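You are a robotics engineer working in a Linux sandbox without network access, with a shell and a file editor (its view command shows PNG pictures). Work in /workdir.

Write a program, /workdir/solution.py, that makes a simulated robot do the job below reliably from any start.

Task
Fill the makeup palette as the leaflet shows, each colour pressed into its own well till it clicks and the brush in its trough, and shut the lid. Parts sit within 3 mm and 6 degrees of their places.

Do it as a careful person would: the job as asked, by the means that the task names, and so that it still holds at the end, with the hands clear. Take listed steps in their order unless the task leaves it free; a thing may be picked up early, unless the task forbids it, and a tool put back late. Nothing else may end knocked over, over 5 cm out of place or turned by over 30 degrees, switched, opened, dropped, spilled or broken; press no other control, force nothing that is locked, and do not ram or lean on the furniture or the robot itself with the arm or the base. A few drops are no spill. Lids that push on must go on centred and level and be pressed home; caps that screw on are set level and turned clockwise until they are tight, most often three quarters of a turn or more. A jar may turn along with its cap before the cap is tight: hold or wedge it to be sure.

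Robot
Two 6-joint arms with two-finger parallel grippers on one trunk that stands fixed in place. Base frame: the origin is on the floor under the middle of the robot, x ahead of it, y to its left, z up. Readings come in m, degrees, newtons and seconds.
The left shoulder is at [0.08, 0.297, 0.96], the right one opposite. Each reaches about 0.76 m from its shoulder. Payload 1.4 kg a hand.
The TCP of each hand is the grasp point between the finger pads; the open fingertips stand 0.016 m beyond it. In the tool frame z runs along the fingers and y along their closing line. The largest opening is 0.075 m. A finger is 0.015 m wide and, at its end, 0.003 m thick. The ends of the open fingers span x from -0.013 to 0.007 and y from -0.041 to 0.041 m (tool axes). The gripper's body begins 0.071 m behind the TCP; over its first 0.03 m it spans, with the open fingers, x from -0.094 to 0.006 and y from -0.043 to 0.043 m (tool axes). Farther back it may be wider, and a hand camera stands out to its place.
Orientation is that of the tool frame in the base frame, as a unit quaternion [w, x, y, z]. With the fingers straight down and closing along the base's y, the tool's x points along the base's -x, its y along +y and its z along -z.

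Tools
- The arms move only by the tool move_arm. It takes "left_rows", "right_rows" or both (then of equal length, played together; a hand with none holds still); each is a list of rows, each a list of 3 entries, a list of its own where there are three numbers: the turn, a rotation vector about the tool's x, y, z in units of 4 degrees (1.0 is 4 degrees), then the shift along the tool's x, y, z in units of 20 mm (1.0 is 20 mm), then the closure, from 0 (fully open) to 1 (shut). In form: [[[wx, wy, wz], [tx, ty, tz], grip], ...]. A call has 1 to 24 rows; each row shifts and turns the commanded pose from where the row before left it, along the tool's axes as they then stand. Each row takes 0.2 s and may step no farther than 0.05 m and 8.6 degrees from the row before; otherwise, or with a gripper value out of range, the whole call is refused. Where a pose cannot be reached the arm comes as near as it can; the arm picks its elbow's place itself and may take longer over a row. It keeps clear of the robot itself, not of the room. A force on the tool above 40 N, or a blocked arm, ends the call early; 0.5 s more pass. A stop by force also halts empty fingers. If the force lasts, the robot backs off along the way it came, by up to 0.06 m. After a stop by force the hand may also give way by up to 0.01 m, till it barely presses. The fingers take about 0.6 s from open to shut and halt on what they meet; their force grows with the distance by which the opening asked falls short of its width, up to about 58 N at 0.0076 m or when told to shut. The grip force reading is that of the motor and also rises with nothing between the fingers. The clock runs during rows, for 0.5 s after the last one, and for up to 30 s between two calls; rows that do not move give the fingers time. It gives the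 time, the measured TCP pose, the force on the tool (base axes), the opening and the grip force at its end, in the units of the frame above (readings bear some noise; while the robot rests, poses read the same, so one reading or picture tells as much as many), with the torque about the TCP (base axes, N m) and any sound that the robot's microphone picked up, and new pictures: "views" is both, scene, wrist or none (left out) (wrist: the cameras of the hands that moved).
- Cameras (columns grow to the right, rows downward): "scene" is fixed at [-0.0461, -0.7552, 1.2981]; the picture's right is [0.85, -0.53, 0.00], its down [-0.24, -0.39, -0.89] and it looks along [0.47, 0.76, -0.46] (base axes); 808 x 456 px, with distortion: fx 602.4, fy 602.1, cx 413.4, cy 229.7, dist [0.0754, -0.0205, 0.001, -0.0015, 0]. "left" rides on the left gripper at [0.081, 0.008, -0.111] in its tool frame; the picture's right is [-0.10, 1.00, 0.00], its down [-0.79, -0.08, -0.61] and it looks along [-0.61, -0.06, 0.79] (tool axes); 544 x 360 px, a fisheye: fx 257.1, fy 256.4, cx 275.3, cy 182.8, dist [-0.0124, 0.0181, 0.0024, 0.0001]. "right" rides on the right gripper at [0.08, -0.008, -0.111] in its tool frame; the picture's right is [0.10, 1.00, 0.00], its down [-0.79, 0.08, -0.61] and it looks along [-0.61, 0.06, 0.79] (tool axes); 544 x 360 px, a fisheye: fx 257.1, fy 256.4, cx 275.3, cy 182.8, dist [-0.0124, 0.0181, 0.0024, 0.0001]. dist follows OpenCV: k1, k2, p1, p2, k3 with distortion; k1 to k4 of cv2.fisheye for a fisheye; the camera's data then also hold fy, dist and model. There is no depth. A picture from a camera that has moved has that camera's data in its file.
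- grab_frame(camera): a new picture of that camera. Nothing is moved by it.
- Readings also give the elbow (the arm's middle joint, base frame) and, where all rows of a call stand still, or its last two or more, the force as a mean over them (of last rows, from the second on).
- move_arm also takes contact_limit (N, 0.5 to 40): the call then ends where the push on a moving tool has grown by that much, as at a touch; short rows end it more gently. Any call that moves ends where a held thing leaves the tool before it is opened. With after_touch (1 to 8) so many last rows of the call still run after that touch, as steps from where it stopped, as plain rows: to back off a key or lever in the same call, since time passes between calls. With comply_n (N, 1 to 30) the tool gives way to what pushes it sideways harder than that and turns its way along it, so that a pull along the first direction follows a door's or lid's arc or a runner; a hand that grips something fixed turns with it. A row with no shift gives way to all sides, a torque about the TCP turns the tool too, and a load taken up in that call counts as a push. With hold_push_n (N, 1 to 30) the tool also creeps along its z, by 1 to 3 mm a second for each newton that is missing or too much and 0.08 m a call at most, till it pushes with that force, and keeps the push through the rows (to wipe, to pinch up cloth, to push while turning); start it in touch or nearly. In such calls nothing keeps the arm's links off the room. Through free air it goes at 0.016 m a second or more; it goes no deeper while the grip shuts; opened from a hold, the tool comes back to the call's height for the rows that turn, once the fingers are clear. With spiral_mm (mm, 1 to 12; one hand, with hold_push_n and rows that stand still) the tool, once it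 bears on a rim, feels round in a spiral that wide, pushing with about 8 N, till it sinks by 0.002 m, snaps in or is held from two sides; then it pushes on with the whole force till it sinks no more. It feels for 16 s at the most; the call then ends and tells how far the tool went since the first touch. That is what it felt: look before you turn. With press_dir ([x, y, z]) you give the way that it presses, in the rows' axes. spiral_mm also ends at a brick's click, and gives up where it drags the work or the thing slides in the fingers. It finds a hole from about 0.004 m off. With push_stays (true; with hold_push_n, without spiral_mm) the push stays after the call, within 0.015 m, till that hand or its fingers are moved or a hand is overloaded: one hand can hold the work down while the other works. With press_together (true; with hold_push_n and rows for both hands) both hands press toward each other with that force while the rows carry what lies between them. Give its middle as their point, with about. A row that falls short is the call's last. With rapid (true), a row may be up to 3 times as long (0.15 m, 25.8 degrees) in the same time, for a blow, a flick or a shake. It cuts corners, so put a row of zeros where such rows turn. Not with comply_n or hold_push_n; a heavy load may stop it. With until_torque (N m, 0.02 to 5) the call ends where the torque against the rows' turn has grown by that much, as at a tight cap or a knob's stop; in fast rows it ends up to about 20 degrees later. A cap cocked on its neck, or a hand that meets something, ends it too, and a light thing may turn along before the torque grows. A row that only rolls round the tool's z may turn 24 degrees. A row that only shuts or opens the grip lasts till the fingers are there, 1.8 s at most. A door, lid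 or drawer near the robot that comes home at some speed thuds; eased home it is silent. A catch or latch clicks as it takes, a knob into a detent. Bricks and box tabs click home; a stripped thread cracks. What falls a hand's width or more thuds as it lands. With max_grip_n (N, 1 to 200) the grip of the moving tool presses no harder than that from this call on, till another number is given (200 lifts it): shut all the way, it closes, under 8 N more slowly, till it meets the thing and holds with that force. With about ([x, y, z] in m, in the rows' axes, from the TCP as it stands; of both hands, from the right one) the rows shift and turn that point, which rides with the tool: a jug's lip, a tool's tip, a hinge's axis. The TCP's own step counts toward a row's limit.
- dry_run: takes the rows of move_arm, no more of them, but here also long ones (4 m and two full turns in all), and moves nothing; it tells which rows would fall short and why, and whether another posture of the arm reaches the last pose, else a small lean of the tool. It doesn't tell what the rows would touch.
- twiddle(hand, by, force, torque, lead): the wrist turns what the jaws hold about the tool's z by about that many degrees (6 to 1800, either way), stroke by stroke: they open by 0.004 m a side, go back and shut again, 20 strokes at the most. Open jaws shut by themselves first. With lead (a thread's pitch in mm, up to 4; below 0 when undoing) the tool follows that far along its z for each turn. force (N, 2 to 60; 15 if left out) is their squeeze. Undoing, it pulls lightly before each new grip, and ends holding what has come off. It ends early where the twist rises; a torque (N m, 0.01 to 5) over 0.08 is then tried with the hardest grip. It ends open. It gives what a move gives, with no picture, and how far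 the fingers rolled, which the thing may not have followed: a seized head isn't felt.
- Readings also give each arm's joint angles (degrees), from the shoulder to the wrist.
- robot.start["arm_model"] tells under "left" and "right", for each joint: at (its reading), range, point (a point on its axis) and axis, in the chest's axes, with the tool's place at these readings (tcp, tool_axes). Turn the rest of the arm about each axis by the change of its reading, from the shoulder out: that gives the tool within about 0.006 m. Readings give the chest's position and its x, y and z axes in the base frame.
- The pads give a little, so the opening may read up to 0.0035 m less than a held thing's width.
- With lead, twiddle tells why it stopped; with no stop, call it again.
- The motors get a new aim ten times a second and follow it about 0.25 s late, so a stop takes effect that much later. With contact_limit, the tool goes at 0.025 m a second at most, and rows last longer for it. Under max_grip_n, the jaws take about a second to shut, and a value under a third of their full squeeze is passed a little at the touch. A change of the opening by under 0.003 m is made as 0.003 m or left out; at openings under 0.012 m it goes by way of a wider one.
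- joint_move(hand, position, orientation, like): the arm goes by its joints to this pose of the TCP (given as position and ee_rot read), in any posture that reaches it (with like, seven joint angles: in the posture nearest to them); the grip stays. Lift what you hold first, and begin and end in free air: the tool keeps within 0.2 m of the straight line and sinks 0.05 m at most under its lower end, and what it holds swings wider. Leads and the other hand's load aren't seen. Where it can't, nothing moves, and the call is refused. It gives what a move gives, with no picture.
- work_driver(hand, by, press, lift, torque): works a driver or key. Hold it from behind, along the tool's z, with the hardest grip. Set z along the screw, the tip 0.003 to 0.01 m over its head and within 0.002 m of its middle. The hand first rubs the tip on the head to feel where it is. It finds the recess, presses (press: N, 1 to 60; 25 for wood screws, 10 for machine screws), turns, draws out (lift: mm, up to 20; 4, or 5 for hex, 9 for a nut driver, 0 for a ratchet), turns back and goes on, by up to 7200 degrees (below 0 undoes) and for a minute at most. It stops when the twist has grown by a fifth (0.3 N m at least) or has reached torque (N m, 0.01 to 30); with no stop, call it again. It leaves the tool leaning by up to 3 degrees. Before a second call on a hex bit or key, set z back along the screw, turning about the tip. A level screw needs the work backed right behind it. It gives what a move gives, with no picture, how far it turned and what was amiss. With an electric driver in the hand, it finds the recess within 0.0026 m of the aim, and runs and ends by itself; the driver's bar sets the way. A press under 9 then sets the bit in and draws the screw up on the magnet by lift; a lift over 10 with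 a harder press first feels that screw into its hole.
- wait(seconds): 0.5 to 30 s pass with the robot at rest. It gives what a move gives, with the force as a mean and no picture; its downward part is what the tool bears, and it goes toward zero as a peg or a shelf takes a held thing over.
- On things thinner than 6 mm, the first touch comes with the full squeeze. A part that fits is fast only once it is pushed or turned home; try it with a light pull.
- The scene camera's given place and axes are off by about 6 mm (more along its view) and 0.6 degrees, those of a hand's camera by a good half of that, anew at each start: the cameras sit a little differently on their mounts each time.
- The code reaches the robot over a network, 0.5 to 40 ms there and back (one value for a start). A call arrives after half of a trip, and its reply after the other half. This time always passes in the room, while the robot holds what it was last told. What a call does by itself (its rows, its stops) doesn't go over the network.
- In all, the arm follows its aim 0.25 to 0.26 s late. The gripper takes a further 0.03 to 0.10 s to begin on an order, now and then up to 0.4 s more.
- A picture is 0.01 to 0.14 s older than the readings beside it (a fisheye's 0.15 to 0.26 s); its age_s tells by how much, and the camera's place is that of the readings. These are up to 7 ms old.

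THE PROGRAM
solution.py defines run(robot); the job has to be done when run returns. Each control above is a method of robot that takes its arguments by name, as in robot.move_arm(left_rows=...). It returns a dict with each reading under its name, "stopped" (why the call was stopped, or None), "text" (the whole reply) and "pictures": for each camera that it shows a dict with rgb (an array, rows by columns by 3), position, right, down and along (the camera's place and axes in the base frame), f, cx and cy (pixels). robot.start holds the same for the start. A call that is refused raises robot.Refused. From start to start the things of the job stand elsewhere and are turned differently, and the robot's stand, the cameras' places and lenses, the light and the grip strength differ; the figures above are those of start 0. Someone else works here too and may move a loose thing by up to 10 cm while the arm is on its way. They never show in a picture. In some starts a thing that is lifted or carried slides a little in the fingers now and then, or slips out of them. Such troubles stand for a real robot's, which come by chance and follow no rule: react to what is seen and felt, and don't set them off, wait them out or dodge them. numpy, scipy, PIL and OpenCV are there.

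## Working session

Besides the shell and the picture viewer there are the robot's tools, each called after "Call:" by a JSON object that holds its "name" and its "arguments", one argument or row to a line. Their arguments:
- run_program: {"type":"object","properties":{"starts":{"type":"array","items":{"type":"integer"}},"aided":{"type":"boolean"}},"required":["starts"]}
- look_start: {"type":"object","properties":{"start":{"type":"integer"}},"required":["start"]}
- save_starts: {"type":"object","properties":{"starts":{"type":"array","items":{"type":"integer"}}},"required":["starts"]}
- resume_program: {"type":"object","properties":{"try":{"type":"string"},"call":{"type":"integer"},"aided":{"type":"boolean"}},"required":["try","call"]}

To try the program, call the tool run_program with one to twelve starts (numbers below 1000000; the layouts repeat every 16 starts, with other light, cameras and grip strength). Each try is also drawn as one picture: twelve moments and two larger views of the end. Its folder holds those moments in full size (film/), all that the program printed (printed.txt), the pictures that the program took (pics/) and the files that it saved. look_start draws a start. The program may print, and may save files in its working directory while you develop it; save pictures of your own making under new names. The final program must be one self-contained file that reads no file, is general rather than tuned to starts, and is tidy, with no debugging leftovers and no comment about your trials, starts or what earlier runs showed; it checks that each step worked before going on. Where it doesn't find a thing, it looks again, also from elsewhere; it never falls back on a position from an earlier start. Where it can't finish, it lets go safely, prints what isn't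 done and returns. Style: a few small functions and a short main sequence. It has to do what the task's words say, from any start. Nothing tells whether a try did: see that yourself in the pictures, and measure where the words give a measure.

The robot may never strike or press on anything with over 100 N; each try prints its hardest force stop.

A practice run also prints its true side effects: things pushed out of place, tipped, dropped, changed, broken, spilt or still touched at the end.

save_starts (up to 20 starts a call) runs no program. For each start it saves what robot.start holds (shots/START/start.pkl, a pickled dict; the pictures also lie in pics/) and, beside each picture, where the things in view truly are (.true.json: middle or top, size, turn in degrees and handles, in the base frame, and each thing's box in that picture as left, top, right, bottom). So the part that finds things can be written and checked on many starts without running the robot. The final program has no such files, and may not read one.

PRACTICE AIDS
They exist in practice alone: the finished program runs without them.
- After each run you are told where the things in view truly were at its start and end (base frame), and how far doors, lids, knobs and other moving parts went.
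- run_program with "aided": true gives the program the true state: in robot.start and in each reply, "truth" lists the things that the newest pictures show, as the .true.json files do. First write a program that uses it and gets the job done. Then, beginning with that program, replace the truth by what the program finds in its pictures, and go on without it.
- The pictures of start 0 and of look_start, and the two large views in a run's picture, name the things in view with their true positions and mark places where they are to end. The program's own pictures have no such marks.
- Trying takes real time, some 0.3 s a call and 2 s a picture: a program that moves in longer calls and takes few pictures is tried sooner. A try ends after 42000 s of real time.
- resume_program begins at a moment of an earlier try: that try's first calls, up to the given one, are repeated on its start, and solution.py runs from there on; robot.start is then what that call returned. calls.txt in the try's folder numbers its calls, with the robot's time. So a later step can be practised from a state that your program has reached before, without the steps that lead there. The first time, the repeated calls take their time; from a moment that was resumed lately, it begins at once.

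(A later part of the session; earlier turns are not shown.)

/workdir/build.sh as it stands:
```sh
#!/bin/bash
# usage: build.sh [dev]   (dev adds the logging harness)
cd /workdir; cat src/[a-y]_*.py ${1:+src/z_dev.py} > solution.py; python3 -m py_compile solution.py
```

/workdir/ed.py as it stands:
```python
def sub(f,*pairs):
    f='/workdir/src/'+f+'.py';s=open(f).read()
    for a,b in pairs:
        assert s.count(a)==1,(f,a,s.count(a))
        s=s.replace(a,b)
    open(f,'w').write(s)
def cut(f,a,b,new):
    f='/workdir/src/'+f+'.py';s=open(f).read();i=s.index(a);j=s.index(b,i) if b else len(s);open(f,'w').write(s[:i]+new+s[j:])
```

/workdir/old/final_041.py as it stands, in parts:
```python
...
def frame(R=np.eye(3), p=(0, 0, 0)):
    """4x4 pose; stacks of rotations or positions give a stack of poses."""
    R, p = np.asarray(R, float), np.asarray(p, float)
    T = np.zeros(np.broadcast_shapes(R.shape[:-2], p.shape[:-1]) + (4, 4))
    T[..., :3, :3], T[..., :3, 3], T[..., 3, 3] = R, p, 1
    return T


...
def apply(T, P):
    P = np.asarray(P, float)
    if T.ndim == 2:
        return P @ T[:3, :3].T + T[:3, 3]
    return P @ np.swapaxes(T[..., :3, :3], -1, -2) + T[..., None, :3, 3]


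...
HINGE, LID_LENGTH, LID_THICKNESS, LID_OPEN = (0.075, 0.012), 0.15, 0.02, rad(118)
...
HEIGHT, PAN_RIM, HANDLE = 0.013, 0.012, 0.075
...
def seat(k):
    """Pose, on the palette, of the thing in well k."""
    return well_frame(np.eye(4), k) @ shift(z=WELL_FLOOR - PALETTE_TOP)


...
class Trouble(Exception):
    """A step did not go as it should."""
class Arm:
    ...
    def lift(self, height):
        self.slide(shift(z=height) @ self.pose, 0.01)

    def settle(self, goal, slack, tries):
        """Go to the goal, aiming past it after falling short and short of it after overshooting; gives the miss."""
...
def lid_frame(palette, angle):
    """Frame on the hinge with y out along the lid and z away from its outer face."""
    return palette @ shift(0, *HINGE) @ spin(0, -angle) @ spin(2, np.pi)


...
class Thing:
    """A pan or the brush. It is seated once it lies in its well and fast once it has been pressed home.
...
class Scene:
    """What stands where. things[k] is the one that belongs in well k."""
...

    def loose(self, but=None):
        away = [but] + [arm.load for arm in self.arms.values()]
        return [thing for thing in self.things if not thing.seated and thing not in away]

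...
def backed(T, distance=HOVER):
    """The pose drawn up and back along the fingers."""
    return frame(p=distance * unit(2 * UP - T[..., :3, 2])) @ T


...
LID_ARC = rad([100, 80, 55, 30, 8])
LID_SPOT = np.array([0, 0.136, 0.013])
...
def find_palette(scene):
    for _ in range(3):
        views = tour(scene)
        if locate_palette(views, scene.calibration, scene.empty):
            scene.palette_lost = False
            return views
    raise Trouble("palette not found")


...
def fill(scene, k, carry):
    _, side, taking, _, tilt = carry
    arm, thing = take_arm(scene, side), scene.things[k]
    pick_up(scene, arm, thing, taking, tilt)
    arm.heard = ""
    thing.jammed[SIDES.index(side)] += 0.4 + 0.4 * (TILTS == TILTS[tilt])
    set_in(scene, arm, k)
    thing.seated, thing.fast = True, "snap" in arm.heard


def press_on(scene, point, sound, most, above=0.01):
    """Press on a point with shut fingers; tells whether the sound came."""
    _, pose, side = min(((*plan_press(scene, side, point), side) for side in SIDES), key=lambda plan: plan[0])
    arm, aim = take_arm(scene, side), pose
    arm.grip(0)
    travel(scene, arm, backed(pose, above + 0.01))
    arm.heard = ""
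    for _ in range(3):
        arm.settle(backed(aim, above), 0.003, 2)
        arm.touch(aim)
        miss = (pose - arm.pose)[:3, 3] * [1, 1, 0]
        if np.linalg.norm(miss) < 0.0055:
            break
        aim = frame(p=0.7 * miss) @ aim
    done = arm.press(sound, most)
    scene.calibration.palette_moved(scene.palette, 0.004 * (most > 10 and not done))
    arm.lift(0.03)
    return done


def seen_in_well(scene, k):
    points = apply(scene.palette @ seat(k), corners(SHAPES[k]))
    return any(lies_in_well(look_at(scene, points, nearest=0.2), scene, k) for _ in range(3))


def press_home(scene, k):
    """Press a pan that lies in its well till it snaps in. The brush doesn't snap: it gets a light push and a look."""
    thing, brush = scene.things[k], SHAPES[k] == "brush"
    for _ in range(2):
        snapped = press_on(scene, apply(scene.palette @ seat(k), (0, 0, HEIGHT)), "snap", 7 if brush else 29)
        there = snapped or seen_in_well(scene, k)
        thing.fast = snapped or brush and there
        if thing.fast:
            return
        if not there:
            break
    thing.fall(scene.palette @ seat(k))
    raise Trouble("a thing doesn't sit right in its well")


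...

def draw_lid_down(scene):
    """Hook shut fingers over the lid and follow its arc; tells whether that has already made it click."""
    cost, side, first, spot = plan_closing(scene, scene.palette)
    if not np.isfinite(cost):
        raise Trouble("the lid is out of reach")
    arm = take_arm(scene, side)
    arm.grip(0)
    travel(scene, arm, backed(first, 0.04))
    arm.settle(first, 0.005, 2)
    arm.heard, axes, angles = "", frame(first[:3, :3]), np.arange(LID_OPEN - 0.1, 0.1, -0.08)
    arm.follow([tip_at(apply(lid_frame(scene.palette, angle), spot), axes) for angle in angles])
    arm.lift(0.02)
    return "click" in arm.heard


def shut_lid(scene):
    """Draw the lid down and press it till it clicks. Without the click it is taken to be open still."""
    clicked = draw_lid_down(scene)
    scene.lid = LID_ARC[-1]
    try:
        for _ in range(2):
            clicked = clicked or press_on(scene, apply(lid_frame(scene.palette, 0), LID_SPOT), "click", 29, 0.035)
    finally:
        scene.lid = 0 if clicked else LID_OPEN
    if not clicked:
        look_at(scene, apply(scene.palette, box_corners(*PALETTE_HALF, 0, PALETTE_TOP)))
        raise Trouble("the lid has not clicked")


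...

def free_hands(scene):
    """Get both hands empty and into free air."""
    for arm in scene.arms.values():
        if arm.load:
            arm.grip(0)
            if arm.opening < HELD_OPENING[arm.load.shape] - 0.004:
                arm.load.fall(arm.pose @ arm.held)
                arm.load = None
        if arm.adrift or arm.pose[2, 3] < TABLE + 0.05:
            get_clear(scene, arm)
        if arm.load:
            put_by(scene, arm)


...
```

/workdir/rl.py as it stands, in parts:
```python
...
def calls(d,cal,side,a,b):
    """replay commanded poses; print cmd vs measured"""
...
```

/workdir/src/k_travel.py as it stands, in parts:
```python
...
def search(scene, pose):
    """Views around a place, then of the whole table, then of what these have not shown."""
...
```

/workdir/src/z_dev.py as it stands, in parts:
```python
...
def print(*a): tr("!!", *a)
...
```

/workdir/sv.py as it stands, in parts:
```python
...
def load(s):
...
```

View /workdir/runs/042_start327/film.png

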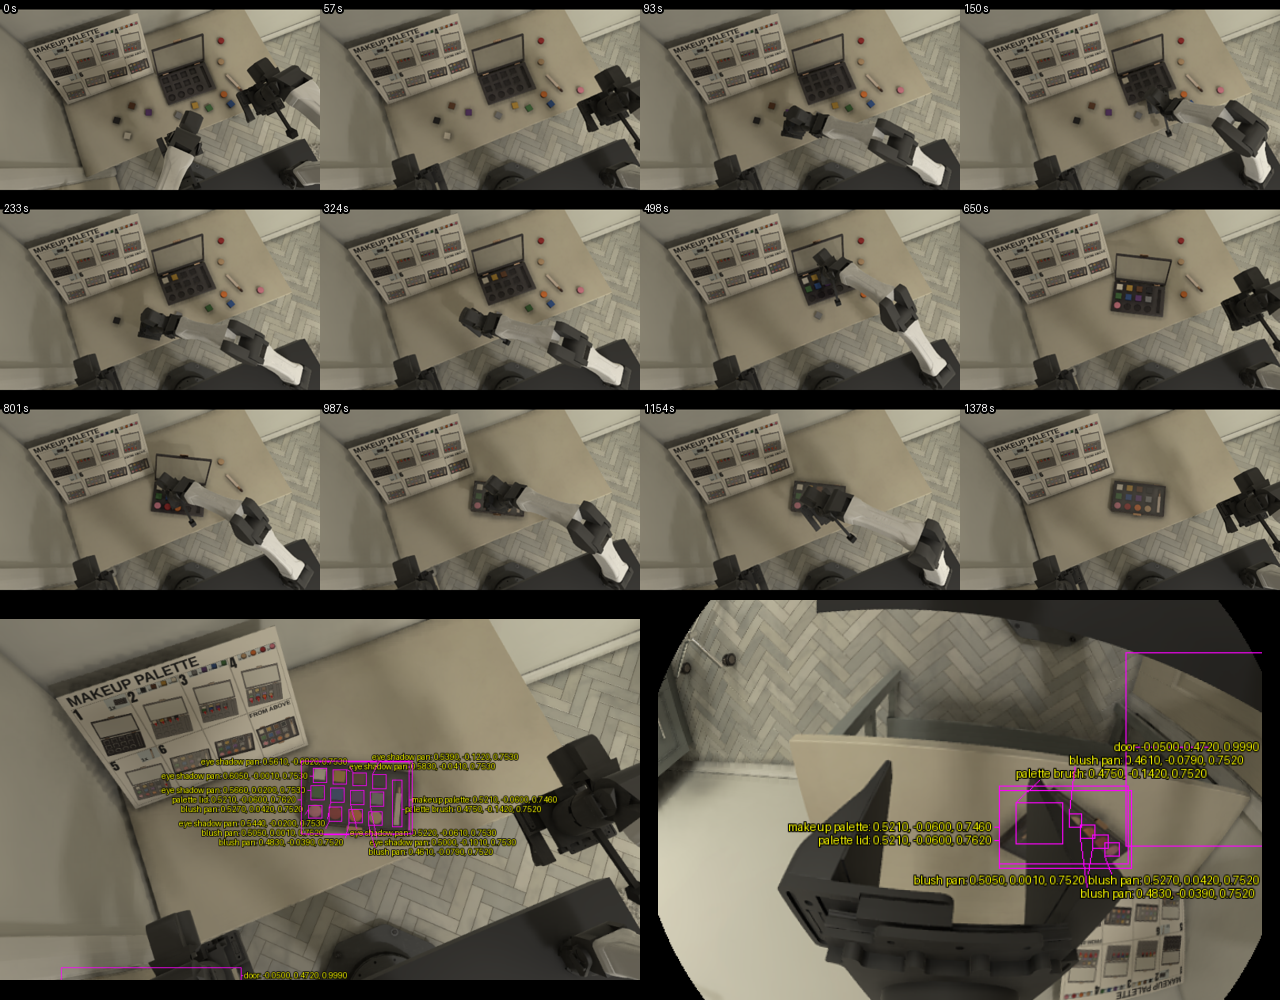

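```bash
cd /workdir; python - <<'E'
L=[l.split() for l in open('runs/042_start327/calls.txt')]
t=[0]+[float(l[1]) for l in L]
d=[round(b-a,1) for a,b in zip(t,t[1:])]
print([' '.join(l) for l in L if l[3]!='move_arm' or len(l)>4])
for i in range(700,830,26): print(i+1, t[i+1], ' '.join('%.1f'%x for x in d[i:i+26]))
E
ls runs/042_start327/pics | grep png | tail -14 | tr '\n' ' '; grep -n -A22 "^def plan_press" src/g_plan.py; grep -n -A28 "^def plan_closing" src/g_plan.py; grep -n "LID_SPOT =\|LID_ARC =" src/*.py
```

```text
['742 987.2 s joint_move']
701 930.7 0.9 1.1 1.7 0.7 0.7 1.1 1.5 2.1 0.8 0.9 1.1 1.5 1.3 0.9 0.8 0.7 1.1 0.9 1.0 1.1 1.1 1.4 2.3 0.8 3.8 2.9
727 965.5 1.5 5.3 0.7 0.9 0.8 3.1 0.7 1.3 1.1 1.2 1.5 0.9 0.9 1.1 1.5 0.7 0.7 3.7 1.7 5.3 0.8 0.9 0.7 4.7 0.9 1.3
753 1009.0 1.1 0.9 1.0 0.9 0.9 0.9 0.9 0.9 0.9 0.9 1.8 1.3 0.7 1.0 0.9 1.4 1.2 0.9 0.9 0.9 0.9 0.9 1.0 0.9 0.9 0.9
779 1035.6 1.9 1.4 3.5 1.3 3.2 0.7 3.4 0.7 4.1 1.7 5.3 0.8 1.1 0.7 2.7 0.9 1.3 1.1 1.0 0.9 0.9 0.9 0.9 0.9 0.9 0.9
805 1078.4 1.6 1.1 0.7 0.9 1.0 1.4 1.1 0.9 1.1 0.9 0.9 0.9 0.9 1.0 0.9 0.9 1.5 1.3 1.6 3.2 0.7 3.9 3.4 1.7 5.4 0.7
666_right.png 672_right.png 687_right.png 717_right.png 722_right.png 730_right.png 742_right.png 747_right.png 753_right.png 780_right.png 842_left.png 884_right.png 924_right.png 964_right.png 206:def plan_press(scene, side, point):
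207-    """Cost and pose for pressing hard on a point with shut fingers; it counts how far the hand has to go."""
208-    axes, cost = stances(side, point)
209-    G = tip_at(point, axes)
210-    cost += worst(scene, side, [G, backed(G, 0.03)], 0, *scene.at_palette(side, scene.palette))
211-    for force in (15, 32):
212-        q = scene.calibration.joints(side, G)
213-        q += give(side, q, -force * UP)
214-        cost[(joint_room(q) < rad(1)) | (clearance(*arm_spheres(side, q, 0), ROBOT_BASE) < 0.01)] += 3
215-    cost += 0.3 * np.linalg.norm(G - scene.arms[side].pose, axis=(1, 2))
216-    return cost.min(), G[cost.argmin()]
217-
218-
219-def plan_closing(scene, palette):
220-    """Cost, side, first pose and point on the lid for hooking shut fingers over the lid and drawing it down."""
221-    best, lid = (np.inf,), lid_frame(palette, scene.lid)
222-    slim = box(lid, (-0.12, 0, 0), (0.12, LID_LENGTH, 0.012))
223-    spots = LID_SPOT + np.array([(x, 0, 0) for x in (-0.103, 0, 0.103)])[:, None, None]
224-    behind = np.array([(0, 0, z) for z in (0.018, 0.028, 0.04)])[:, None]
225-    for side in SIDES:
226-        axes, cost = stances(side, palette[:3, 3])
227-        first = tip_at(apply(lid, spots + behind), axes)
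228-        cost = 0.5 * cost + 3 * behind[..., 2] + 0.5 * worst(
219:def plan_closing(scene, palette):
220-    """Cost, side, first pose and point on the lid for hooking shut fingers over the lid and drawing it down."""
221-    best, lid = (np.inf,), lid_frame(palette, scene.lid)
222-    slim = box(lid, (-0.12, 0, 0), (0.12, LID_LENGTH, 0.012))
223-    spots = LID_SPOT + np.array([(x, 0, 0) for x in (-0.103, 0, 0.103)])[:, None, None]
224-    behind = np.array([(0, 0, z) for z in (0.018, 0.028, 0.04)])[:, None]
225-    for side in SIDES:
226-        axes, cost = stances(side, palette[:3, 3])
227-        first = tip_at(apply(lid, spots + behind), axes)
228-        cost = 0.5 * cost + 3 * behind[..., 2] + 0.5 * worst(
229-            scene, side, [first, backed(first, 0.02), backed(first, 0.04)], 0, scene.furniture(side) + [slim])
230-        along = np.zeros(cost.shape)
231-        for angle in LID_ARC:
232-            left, lids = np.isfinite(cost + along), [lid_box(palette, max(angle - ahead, 0)) for ahead in (0, 0.25)]
233-            poses = tip_at(apply(lid_frame(palette, angle), spots + 0 * behind), axes)[left]
234-            along[left] = np.maximum(along[left], strain(scene, side, poses, 0, scene.furniture(side), lids))
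235-        i = np.unravel_index((cost + along).argmin(), cost.shape)
236-        best = min(best, ((cost + along)[i], side, first[i], spots[i[0], 0, 0]), key=lambda plan: plan[0])
237-    return best
238-
239-
240-# ---------------------------------------------------------------- moving the palette
241-
242-def handles(scene):
243-    """Frames, on the palette, of the ribs that can be pinched: between empty wells, and beside the trough."""
244-    empty = [np.array(WELLS[k]) for k in range(12) if not scene.things[k].seated]
245-    pairs = [(a, b) for a, b in itertools.permutations(empty, 2) if np.linalg.norm(a - b) < 0.05]
246-    pairs += [pair for y in (-0.03, 0.02) for pair in itertools.permutations(np.array([[0.093, y], [0.139, y]]))]
247-    return np.array([lying(*(a + b) / 2, np.arctan2(*(b - a)[::-1]) + np.pi / 2, WELL_FLOOR - GRIP_HEIGHT)
src/g_plan.py:191:LID_ARC = rad([100, 80, 55, 30, 8])
src/g_plan.py:192:LID_SPOT = np.array([0, 0.136, 0.013])
```

```bash
cd /workdir && cat > solution.py <<'E'
def run(robot):
    print({k: v for k, v in robot.start.items() if k.startswith("right") or k in ("t", "stopped", "heard")})
E
```

```text
(no output)
```

Call:
{"name": "resume_program", "arguments": {
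  "try": "042_start327",
  "call": 740
}}

```text
start 327: the program ran to its end; ended at 985 s after 0 calls; force stops 1, the hardest at 40 N; side effects: filled palette does not stay where it was left; picture: runs/043_start327/film.png
truly, at the start (base frame, m): makeup palette middle [0.578, -0.128, 0.746], turned -93.0 degrees; palette brush middle [0.493, -0.334, 0.746], turned -162.0 degrees; eye shadow pan middle [0.451, 0.215, 0.746], turned -31.0 degrees; eye shadow pan middle [0.464, -0.118, 0.746], turned 171.0 degrees; eye shadow pan middle [0.572, 0.15, 0.746], turned 142.0 degrees; eye shadow pan middle [0.533, 0.236, 0.746], turned -37.0 degrees; eye shadow pan middle [0.429, -0.173, 0.746], turned -83.0 degrees; eye shadow pan middle [0.409, -0.273, 0.746], turned -73.0 degrees; eye shadow pan middle [0.514, 0.091, 0.746], turned 68.0 degrees; eye shadow pan middle [0.45, -0.029, 0.746], turned -51.0 degrees; blush pan middle [0.417, -0.429, 0.746], turned -132.0 degrees; blush pan middle [0.718, -0.372, 0.746], turned 126.0 degrees; blush pan middle [0.462, -0.264, 0.746], turned -169.0 degrees; blush pan middle [0.615, -0.323, 0.746], turned -11.0 degrees; palette lid middle [0.697, -0.134, 0.814], turned to 118.0 degrees (shut 0.0, open 118.0)
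truly, at the end (base frame, m): makeup palette middle [0.521, -0.06, 0.746], turned -119.0 degrees; palette brush middle [0.475, -0.142, 0.752], turned -29.0 degrees; eye shadow pan middle [0.605, -0.001, 0.753], turned 151.0 degrees; eye shadow pan middle [0.583, -0.041, 0.753], turned 151.0 degrees; eye shadow pan middle [0.561, -0.082, 0.753], turned 61.0 degrees; eye shadow pan middle [0.539, -0.122, 0.753], turned -119.0 degrees; eye shadow pan middle [0.566, 0.02, 0.753], turned -119.0 degrees; eye shadow pan middle [0.544, -0.02, 0.753], turned -119.0 degrees; eye shadow pan middle [0.522, -0.061, 0.753], turned -29.0 degrees; eye shadow pan middle [0.5, -0.101, 0.753], turned -119.0 degrees; blush pan middle [0.527, 0.042, 0.752], turned -98.0 degrees; blush pan middle [0.505, 0.001, 0.752], turned 161.0 degrees; blush pan middle [0.483, -0.039, 0.752], turned 163.0 degrees; blush pan middle [0.461, -0.079, 0.752], turned -40.0 degrees; palette lid middle [0.521, -0.06, 0.762], turned to -0.0 degrees (shut 0.0, open 118.0); door lever middle [0.239, 0.472, 1.021], turned to -0.0 degrees (shut 0.0, open 40.0)
truly, parts that move: palette lid turns from 0 (shut) to 118 (open) degrees: 118 at the start, -0 to 118 on the way, -0 at the end; door turns from 0 (shut) to 100 (open) degrees: 0 at the start, 0 to 0 on the way, 0 at the end; door lever turns from 0 (shut) to 40 (open) degrees: -0 at the start, -0 to -0 on the way, -0 at the end
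{'stopped': 'stopped in row 2 (right hand): the force on the tool passed its limit at 40 N (the readings are from after the stop); the commanded pose is now the measured one', 't': 985.0, 'right_position': [0.4728, -0.0252, 0.7857], 'right_ee_rot': [0.187, -0.523, 0.826, 0.097], 'right_contact_force': [0.0, 0.7, 1.0], 'right_torque': [0.04, -0.06, -0.03], 'right_opening': 0.0, 'right_grasp_force': 0.1, 'right_joint angles': [32.6, 47.8, 0.0, 82.7, 27.6, 79.1, -30.1], 'right_elbow': [0.2419, -0.184, 1.137], "right joints allow a turn about the tool's z of": [150.0, -90.0], 'heard': 'click'}
```

```bash
cd /workdir && cat runs/03[0-7]*/trace.txt | grep '\*\*' | sed 's/.*\*\* //' | cut -c1-60 | sed 's/[0-9]//g' | sort | uniq -c | sort -rn | head -12; python - <<'E'
import glob,pickle,numpy as np
for f in sorted(glob.glob('runs/03[3-7]*/log.pkl'))[-26:]:
    D=pickle.load(open(f,'rb')); L=D if isinstance(D,list) else (D['log'] if isinstance(D,dict) and 'log' in D else D[0] if isinstance(D,tuple) else list(D.values())[0])
    i=[n for n,e in enumerate(L) if 'click' in (e['o'].get('heard') or '')]
    if not i: continue
    i=i[0]; s='left' if 'left_rows' in L[i]['kw'] else 'right'
    print(f[5:17], ' '.join('%d:%.0f/%.0f'%(len(e['kw'].get(s+'_rows',[])),e['o'][s+'_contact_force'][2],(e['o'][s+'_position'][2]-L[i]['o'][s+'_position'][2])*1000) for e in L[i-6:i+1]))
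E
```

```text
    453 None snap
     33 None click
     13 stopped in row  (right hand): the held thing left the tool;
      2 stopped in row  (right hand): the held thing left the tool
      2 stopped in row  (left hand): the held thing left the tool;
      1 stopped in row  (right hand): the force on the tool passed 
      1 stopped in row  (left hand): the held thing left the tool; 
      1 left hand out of reach, approached as far as the arm can row
033_start208 14:-0/45 2:2/35 4:2/8 3:4/6 3:7/5 2:8/5 2:9/0
033_start209 4:2/9 3:7/6 2:7/6 2:9/6 2:12/5 2:14/3 2:15/0
033_start210 4:2/6 3:5/5 4:4/4 4:6/4 5:8/3 2:7/3 2:9/0
033_start211 2:2/37 4:3/10 3:4/7 3:6/7 2:6/6 2:10/5 2:12/0
033_start212 2:2/35 4:2/8 3:8/6 2:8/6 2:10/5 2:14/4 2:15/0
033_start213 13:0/46 2:3/35 4:2/8 3:4/6 3:6/5 2:5/3 2:10/0
033_start214 4:1/11 4:4/7 4:5/6 4:5/6 2:7/5 2:10/4 2:13/0
033_start215 4:2/8 3:4/7 3:5/6 4:6/5 2:8/5 2:11/4 2:13/0
034_start216 2:3/33 4:4/7 3:6/7 3:8/5 2:8/5 2:11/4 2:14/0
034_start217 4:3/11 3:3/8 3:4/7 4:7/7 2:8/6 2:9/3 2:12/0
034_start218 1:0/34 4:2/9 3:3/7 3:6/6 2:7/5 2:9/4 2:11/0
034_start219 1:-2/33 7:0/42 2:3/32 4:3/5 3:8/3 2:8/3 2:8/0
034_start220 3:4/6 4:6/6 4:6/5 5:7/5 2:9/5 2:10/3 2:14/0
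034_start221 3:5/8 4:6/7 4:7/7 2:8/6 2:12/5 2:15/3 2:17/0
034_start222 2:2/35 4:3/7 3:6/7 2:8/6 2:10/5 2:15/4 2:17/0
035_start223 4:2/11 4:6/6 3:5/6 4:6/6 2:6/5 2:10/4 2:12/0
035_start229 2:1/34 4:1/8 3:5/5 3:6/5 2:7/4 2:10/4 2:13/0
035_start231 2:1/35 4:3/7 3:6/6 3:6/6 4:8/5 2:7/4 2:9/0
035_start234 2:-2/43 2:2/36 4:1/7 3:4/5 3:5/5 2:5/4 2:9/0
035_start237 4:-2/28 2:-1/29 3:3/6 3:4/5 3:5/5 4:6/4 2:7/0
035_start239 2:2/34 4:2/7 3:5/5 3:8/5 2:7/5 2:11/4 2:11/0
037_start305 9:-0/43 2:2/34 4:2/7 3:8/5 2:7/5 2:11/4 2:12/0
```

Call:
{"name": "resume_program", "arguments": {
  "try": "042_start327",
  "call": 739
}}

```text
start 327: the program ran to its end; ended at 984 s after 0 calls; force stops 0; side effects: palette lid is still touched; picture: runs/044_start327/film.png
truly, at the start (base frame, m): makeup palette middle [0.578, -0.128, 0.746], turned -93.0 degrees; palette brush middle [0.493, -0.334, 0.746], turned -162.0 degrees; eye shadow pan middle [0.451, 0.215, 0.746], turned -31.0 degrees; eye shadow pan middle [0.464, -0.118, 0.746], turned 171.0 degrees; eye shadow pan middle [0.572, 0.15, 0.746], turned 142.0 degrees; eye shadow pan middle [0.533, 0.236, 0.746], turned -37.0 degrees; eye shadow pan middle [0.429, -0.173, 0.746], turned -83.0 degrees; eye shadow pan middle [0.409, -0.273, 0.746], turned -73.0 degrees; eye shadow pan middle [0.514, 0.091, 0.746], turned 68.0 degrees; eye shadow pan middle [0.45, -0.029, 0.746], turned -51.0 degrees; blush pan middle [0.417, -0.429, 0.746], turned -132.0 degrees; blush pan middle [0.718, -0.372, 0.746], turned 126.0 degrees; blush pan middle [0.462, -0.264, 0.746], turned -169.0 degrees; blush pan middle [0.615, -0.323, 0.746], turned -11.0 degrees; palette lid middle [0.697, -0.134, 0.814], turned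 to 118.0 degrees (shut 0.0, open 118.0)
truly, at the end (base frame, m): makeup palette middle [0.521, -0.06, 0.746], turned -119.0 degrees; palette brush middle [0.475, -0.142, 0.752], turned -29.0 degrees; eye shadow pan middle [0.605, -0.001, 0.753], turned 151.0 degrees; eye shadow pan middle [0.583, -0.041, 0.753], turned 151.0 degrees; eye shadow pan middle [0.561, -0.082, 0.753], turned 61.0 degrees; eye shadow pan middle [0.539, -0.122, 0.753], turned -119.0 degrees; eye shadow pan middle [0.566, 0.02, 0.753], turned -119.0 degrees; eye shadow pan middle [0.544, -0.02, 0.753], turned -119.0 degrees; eye shadow pan middle [0.522, -0.061, 0.753], turned -29.0 degrees; eye shadow pan middle [0.5, -0.101, 0.753], turned -119.0 degrees; blush pan middle [0.527, 0.042, 0.752], turned -98.0 degrees; blush pan middle [0.505, 0.001, 0.752], turned 161.0 degrees; blush pan middle [0.483, -0.039, 0.752], turned 163.0 degrees; blush pan middle [0.461, -0.079, 0.752], turned -40.0 degrees; palette lid middle [0.521, -0.06, 0.764], turned to 1.6 degrees (shut 0.0, open 118.0); door lever middle [0.239, 0.472, 1.021], turned to -0.0 degrees (shut 0.0, open 40.0)
truly, parts that move: palette lid turns from 0 (shut) to 118 (open) degrees: 118 at the start, 1.6 to 118 on the way, 1.6 at the end; door turns from 0 (shut) to 100 (open) degrees: 0 at the start, 0 to 0 on the way, 0 at the end; door lever turns from 0 (shut) to 40 (open) degrees: -0 at the start, -0 to -0 on the way, -0 at the end
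{'stopped': None, 't': 983.9, 'right_position': [0.4697, -0.0265, 0.7863], 'right_ee_rot': [0.18, -0.523, 0.827, 0.096], 'right_contact_force': [-2.8, -1.5, 12.7], 'right_torque': [-0.1, 0.09, -0.01], 'right_opening': 0.0, 'right_grasp_force': 28.0, 'right_joint angles': [32.6, 47.7, 0.0, 82.6, 28.7, 79.2, -30.0], 'right_elbow': [0.2409, -0.184, 1.138], "right joints allow a turn about the tool's z of": [150.0, -90.0]}
```

```bash
cd /workdir && cat > /tmp/e.py <<'E'
import sys; sys.path.insert(0, '/workdir')
from ed import *
sub('f_room', ('''    def loose(self, but=None):''', '''    def listen(self):
        for arm in self.arms.values():
            arm.heard = ""

    def has_heard(self, sound):
        """Whether the sound has come since listen, be it in a call that was cut short."""
        return any(sound in arm.heard for arm in self.arms.values())

    def loose(self, but=None):'''))
sub('n_main', ('''    free_hands(scene)
    strays =''', '''    free_hands(scene)
    scene.listen()
    strays ='''))
sub('m_handle',
('''    arm.heard = ""
    thing.jammed''', '''    thing.jammed'''),
('''    thing.seated, thing.fast = True, "snap" in arm.heard''', '''    thing.seated, thing.fast = True, scene.has_heard("snap")'''),
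('''    """Press on a point with shut fingers; tells whether the sound came."""''', '''    """Press on a point with shut fingers till the sound comes, with no more than about most newtons."""'''),
('''    arm.heard = ""
    for _ in range(3):
        arm.settle(backed(aim''', '''    for _ in range(3):
        arm.settle(backed(aim'''),
('''    arm.lift(0.03)
    return done
''', '''    arm.lift(0.03)
'''),
('''        snapped = press_on(scene, apply(scene.palette @ seat(k), (0, 0, HEIGHT)), "snap", 7 if brush else 29)
        there = snapped or seen_in_well(scene, k)
        thing.fast = snapped or brush and there
        if thing.fast:
            return
        if not there:
            break
''', '''        try:
            press_on(scene, apply(scene.palette @ seat(k), (0, 0, HEIGHT)), "snap", 7 if brush else 29)
        finally:
            thing.fast = scene.has_heard("snap")
        if not (thing.fast or seen_in_well(scene, k)):
            break
        if thing.fast or brush:
            thing.fast = True
            return
'''),
('''    """Hook shut fingers over the lid and follow its arc; tells whether that has already made it click."""''', '''    """Hook shut fingers over the lid and follow its arc."""'''),
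('''    arm.heard, axes, angles = "", frame(''', '''    axes, angles = frame('''),
('''    arm.lift(0.02)
    return "click" in arm.heard
''', '''    arm.lift(0.02)
'''),
('''    clicked = draw_lid_down(scene)
    scene.lid = LID_ARC[-1]
    try:
        for _ in range(2):
            clicked = clicked or press_on(scene, apply(lid_frame(scene.palette, 0), LID_SPOT), "click", 29, 0.035)
    finally:
        scene.lid = 0 if clicked else LID_OPEN
    if not clicked:
''', '''    try:
        draw_lid_down(scene)
        scene.lid = LID_ARC[-1]
        for _ in range(2):
            if not scene.has_heard("click"):
                press_on(scene, apply(lid_frame(scene.palette, 0), LID_SPOT), "click", 29, 0.035)
    finally:
        scene.lid = 0 if scene.has_heard("click") else LID_OPEN
    if scene.lid:
'''))
E
python /tmp/e.py && ./build.sh && python lint.py; diff old/final_041.py solution.py; grep -n "heard" solution.py
cat > /tmp/t.py <<'E'
import sys, types, numpy as np
sys.path.insert(0, '/workdir')
import solution as S
arm = types.SimpleNamespace(heard="")
def scene():
    sc = S.Scene(types.SimpleNamespace(palette=lambda: np.eye(4)), {"right": arm}); sc.listen()
    sc.things = [S.Thing(s, np.eye(4), None) for s in S.SHAPES]
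    for t in sc.things: t.seated = True
    return sc
def case(step, sound, stop, seen=True):
    def press(*a):
        arm.heard += sound
        if stop: raise S.Trouble("force stop")
    S.press_on, S.draw_lid_down, S.look_at, S.seen_in_well = press, lambda sc: None, lambda *a: None, lambda *a: seen
    sc = scene()
    try: (S.shut_lid(sc) if step == "lid" else S.press_home(sc, step)); out = "ok"
    except S.Trouble as e: out = str(e)
    print(step, repr(sound), "stop" * stop, "seen" * seen, "->", out, "| lid %.2f" % sc.lid if step == "lid" else (sc.things[step].fast, sc.things[step].seated))
for a in [("lid", "click", 1), ("lid", "click", 0), ("lid", "", 1), ("lid", "", 0), (0, "snap", 1), (0, "snap", 0), (0, "", 1), (0, "", 0), (0, "", 0, False), (12, "", 0), (12, "", 0, False)]: case(*a)
E
python /tmp/t.py
```

```text
unused: {'well_rim', 'hold'}
unused attrs: set()
long lines: [] lines 2234
786a787,794
>     def listen(self):
>         for arm in self.arms.values():
>             arm.heard = ""
> 
>     def has_heard(self, sound):
>         """Whether the sound has come since listen, be it in a call that was cut short."""
>         return any(sound in arm.heard for arm in self.arms.values())
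> 
2009d2016
<     arm.heard = ""
2012c2019
<     thing.seated, thing.fast = True, "snap" in arm.heard
---
>     thing.seated, thing.fast = True, scene.has_heard("snap")
2016c2023
<     """Press on a point with shut fingers; tells whether the sound came."""
---
>     """Press on a point with shut fingers till the sound comes, with no more than about most newtons."""
2021d2027
<     arm.heard = ""
2032d2037
<     return done
2044,2049c2049,2053
<         snapped = press_on(scene, apply(scene.palette @ seat(k), (0, 0, HEIGHT)), "snap", 7 if brush else 29)
<         there = snapped or seen_in_well(scene, k)
<         thing.fast = snapped or brush and there
<         if thing.fast:
<             return
<         if not there:
---
>         try:
>             press_on(scene, apply(scene.palette @ seat(k), (0, 0, HEIGHT)), "snap", 7 if brush else 29)
>         finally:
>             thing.fast = scene.has_heard("snap")
>         if not (thing.fast or seen_in_well(scene, k)):
2050a2055,2057
>         if thing.fast or brush:
>             thing.fast = True
>             return
2106c2113
<     """Hook shut fingers over the lid and follow its arc; tells whether that has already made it click."""
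---
>     """Hook shut fingers over the lid and follow its arc."""
2114c2121
<     arm.heard, axes, angles = "", frame(first[:3, :3]), np.arange(LID_OPEN - 0.1, 0.1, -0.08)
---
>     axes, angles = frame(first[:3, :3]), np.arange(LID_OPEN - 0.1, 0.1, -0.08)
2117d2123
<     return "click" in arm.heard
2122,2123d2127
<     clicked = draw_lid_down(scene)
<     scene.lid = LID_ARC[-1]
2124a2129,2130
>         draw_lid_down(scene)
>         scene.lid = LID_ARC[-1]
2126c2132,2133
<             clicked = clicked or press_on(scene, apply(lid_frame(scene.palette, 0), LID_SPOT), "click", 29, 0.035)
---
>             if not scene.has_heard("click"):
>                 press_on(scene, apply(lid_frame(scene.palette, 0), LID_SPOT), "click", 29, 0.035)
2128,2129c2135,2136
<         scene.lid = 0 if clicked else LID_OPEN
<     if not clicked:
---
>         scene.lid = 0 if scene.has_heard("click") else LID_OPEN
>     if scene.lid:
2186a2194
>     scene.listen()
535:        self.reply, self.closure, self.heard = robot.start, 0.0, ""
577:            self.heard += self.reply.get("heard", "")
628:        """Push down harder and harder till the sound is heard or the fingers slip, and ease off."""
633:            if sound in self.heard or self.support > most or slipped:
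636:        return sound in self.heard
789:            arm.heard = ""
791:    def has_heard(self, sound):
793:        return any(sound in arm.heard for arm in self.arms.values())
1984:    return "snap" in arm.heard or reached[2, 3] < sunk and gap(reached, well) < 0.008
2004:        sunk = "snap" in arm.heard or ease_in(arm, levelled(well, rim), WAYS[way])
2019:    thing.seated, thing.fast = True, scene.has_heard("snap")
2052:            thing.fast = scene.has_heard("snap")
2132:            if not scene.has_heard("click"):
2135:        scene.lid = 0 if scene.has_heard("click") else LID_OPEN
lid 'click' stop seen -> force stop | lid 0.00
lid 'click'  seen -> ok | lid 0.00
lid '' stop seen -> force stop | lid 2.06
lid ''  seen -> the lid has not clicked | lid 2.06
0 'snap' stop seen -> force stop (True, True)
0 'snap'  seen -> ok (True, True)
0 '' stop seen -> force stop (False, True)
0 ''  seen -> a thing doesn't sit right in its well (False, False)
0 ''   -> a thing doesn't sit right in its well (False, False)
12 ''  seen -> ok (True, True)
12 ''   -> a thing doesn't sit right in its well (False, False)
```

```bash
cd /workdir && python - <<'E'
import glob,re,collections
C=collections.Counter(); per=collections.Counter()
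for f in glob.glob('runs/03[0-7]*/trace.txt'):
    cur=None;n=0
    for l in open(f):
        m=re.search(r'\b(pick_up|set_in|press_home|put_down|drag|shut_lid|rescue|look_at)\b(?! ->)',l)
        if m: cur=m.group(1)
        if '**' in l and ('snap' in l or 'click' in l):
            C[cur,l.split()[-1]]+=1; n+='snap' in l
    per[n]+=1
print(C,per)
E
cp -r src old/src_045; cp solution.py old/final_045.py; md5sum solution.py
```

```text
Counter({('press_home', 'snap'): 451, ('shut_lid', 'click'): 33, ('set_in', 'snap'): 2}) Counter({12: 37, 6: 1, 3: 1})
e1c6aac3a654b0fe8d3e8ac6dee6b015  solution.py
```

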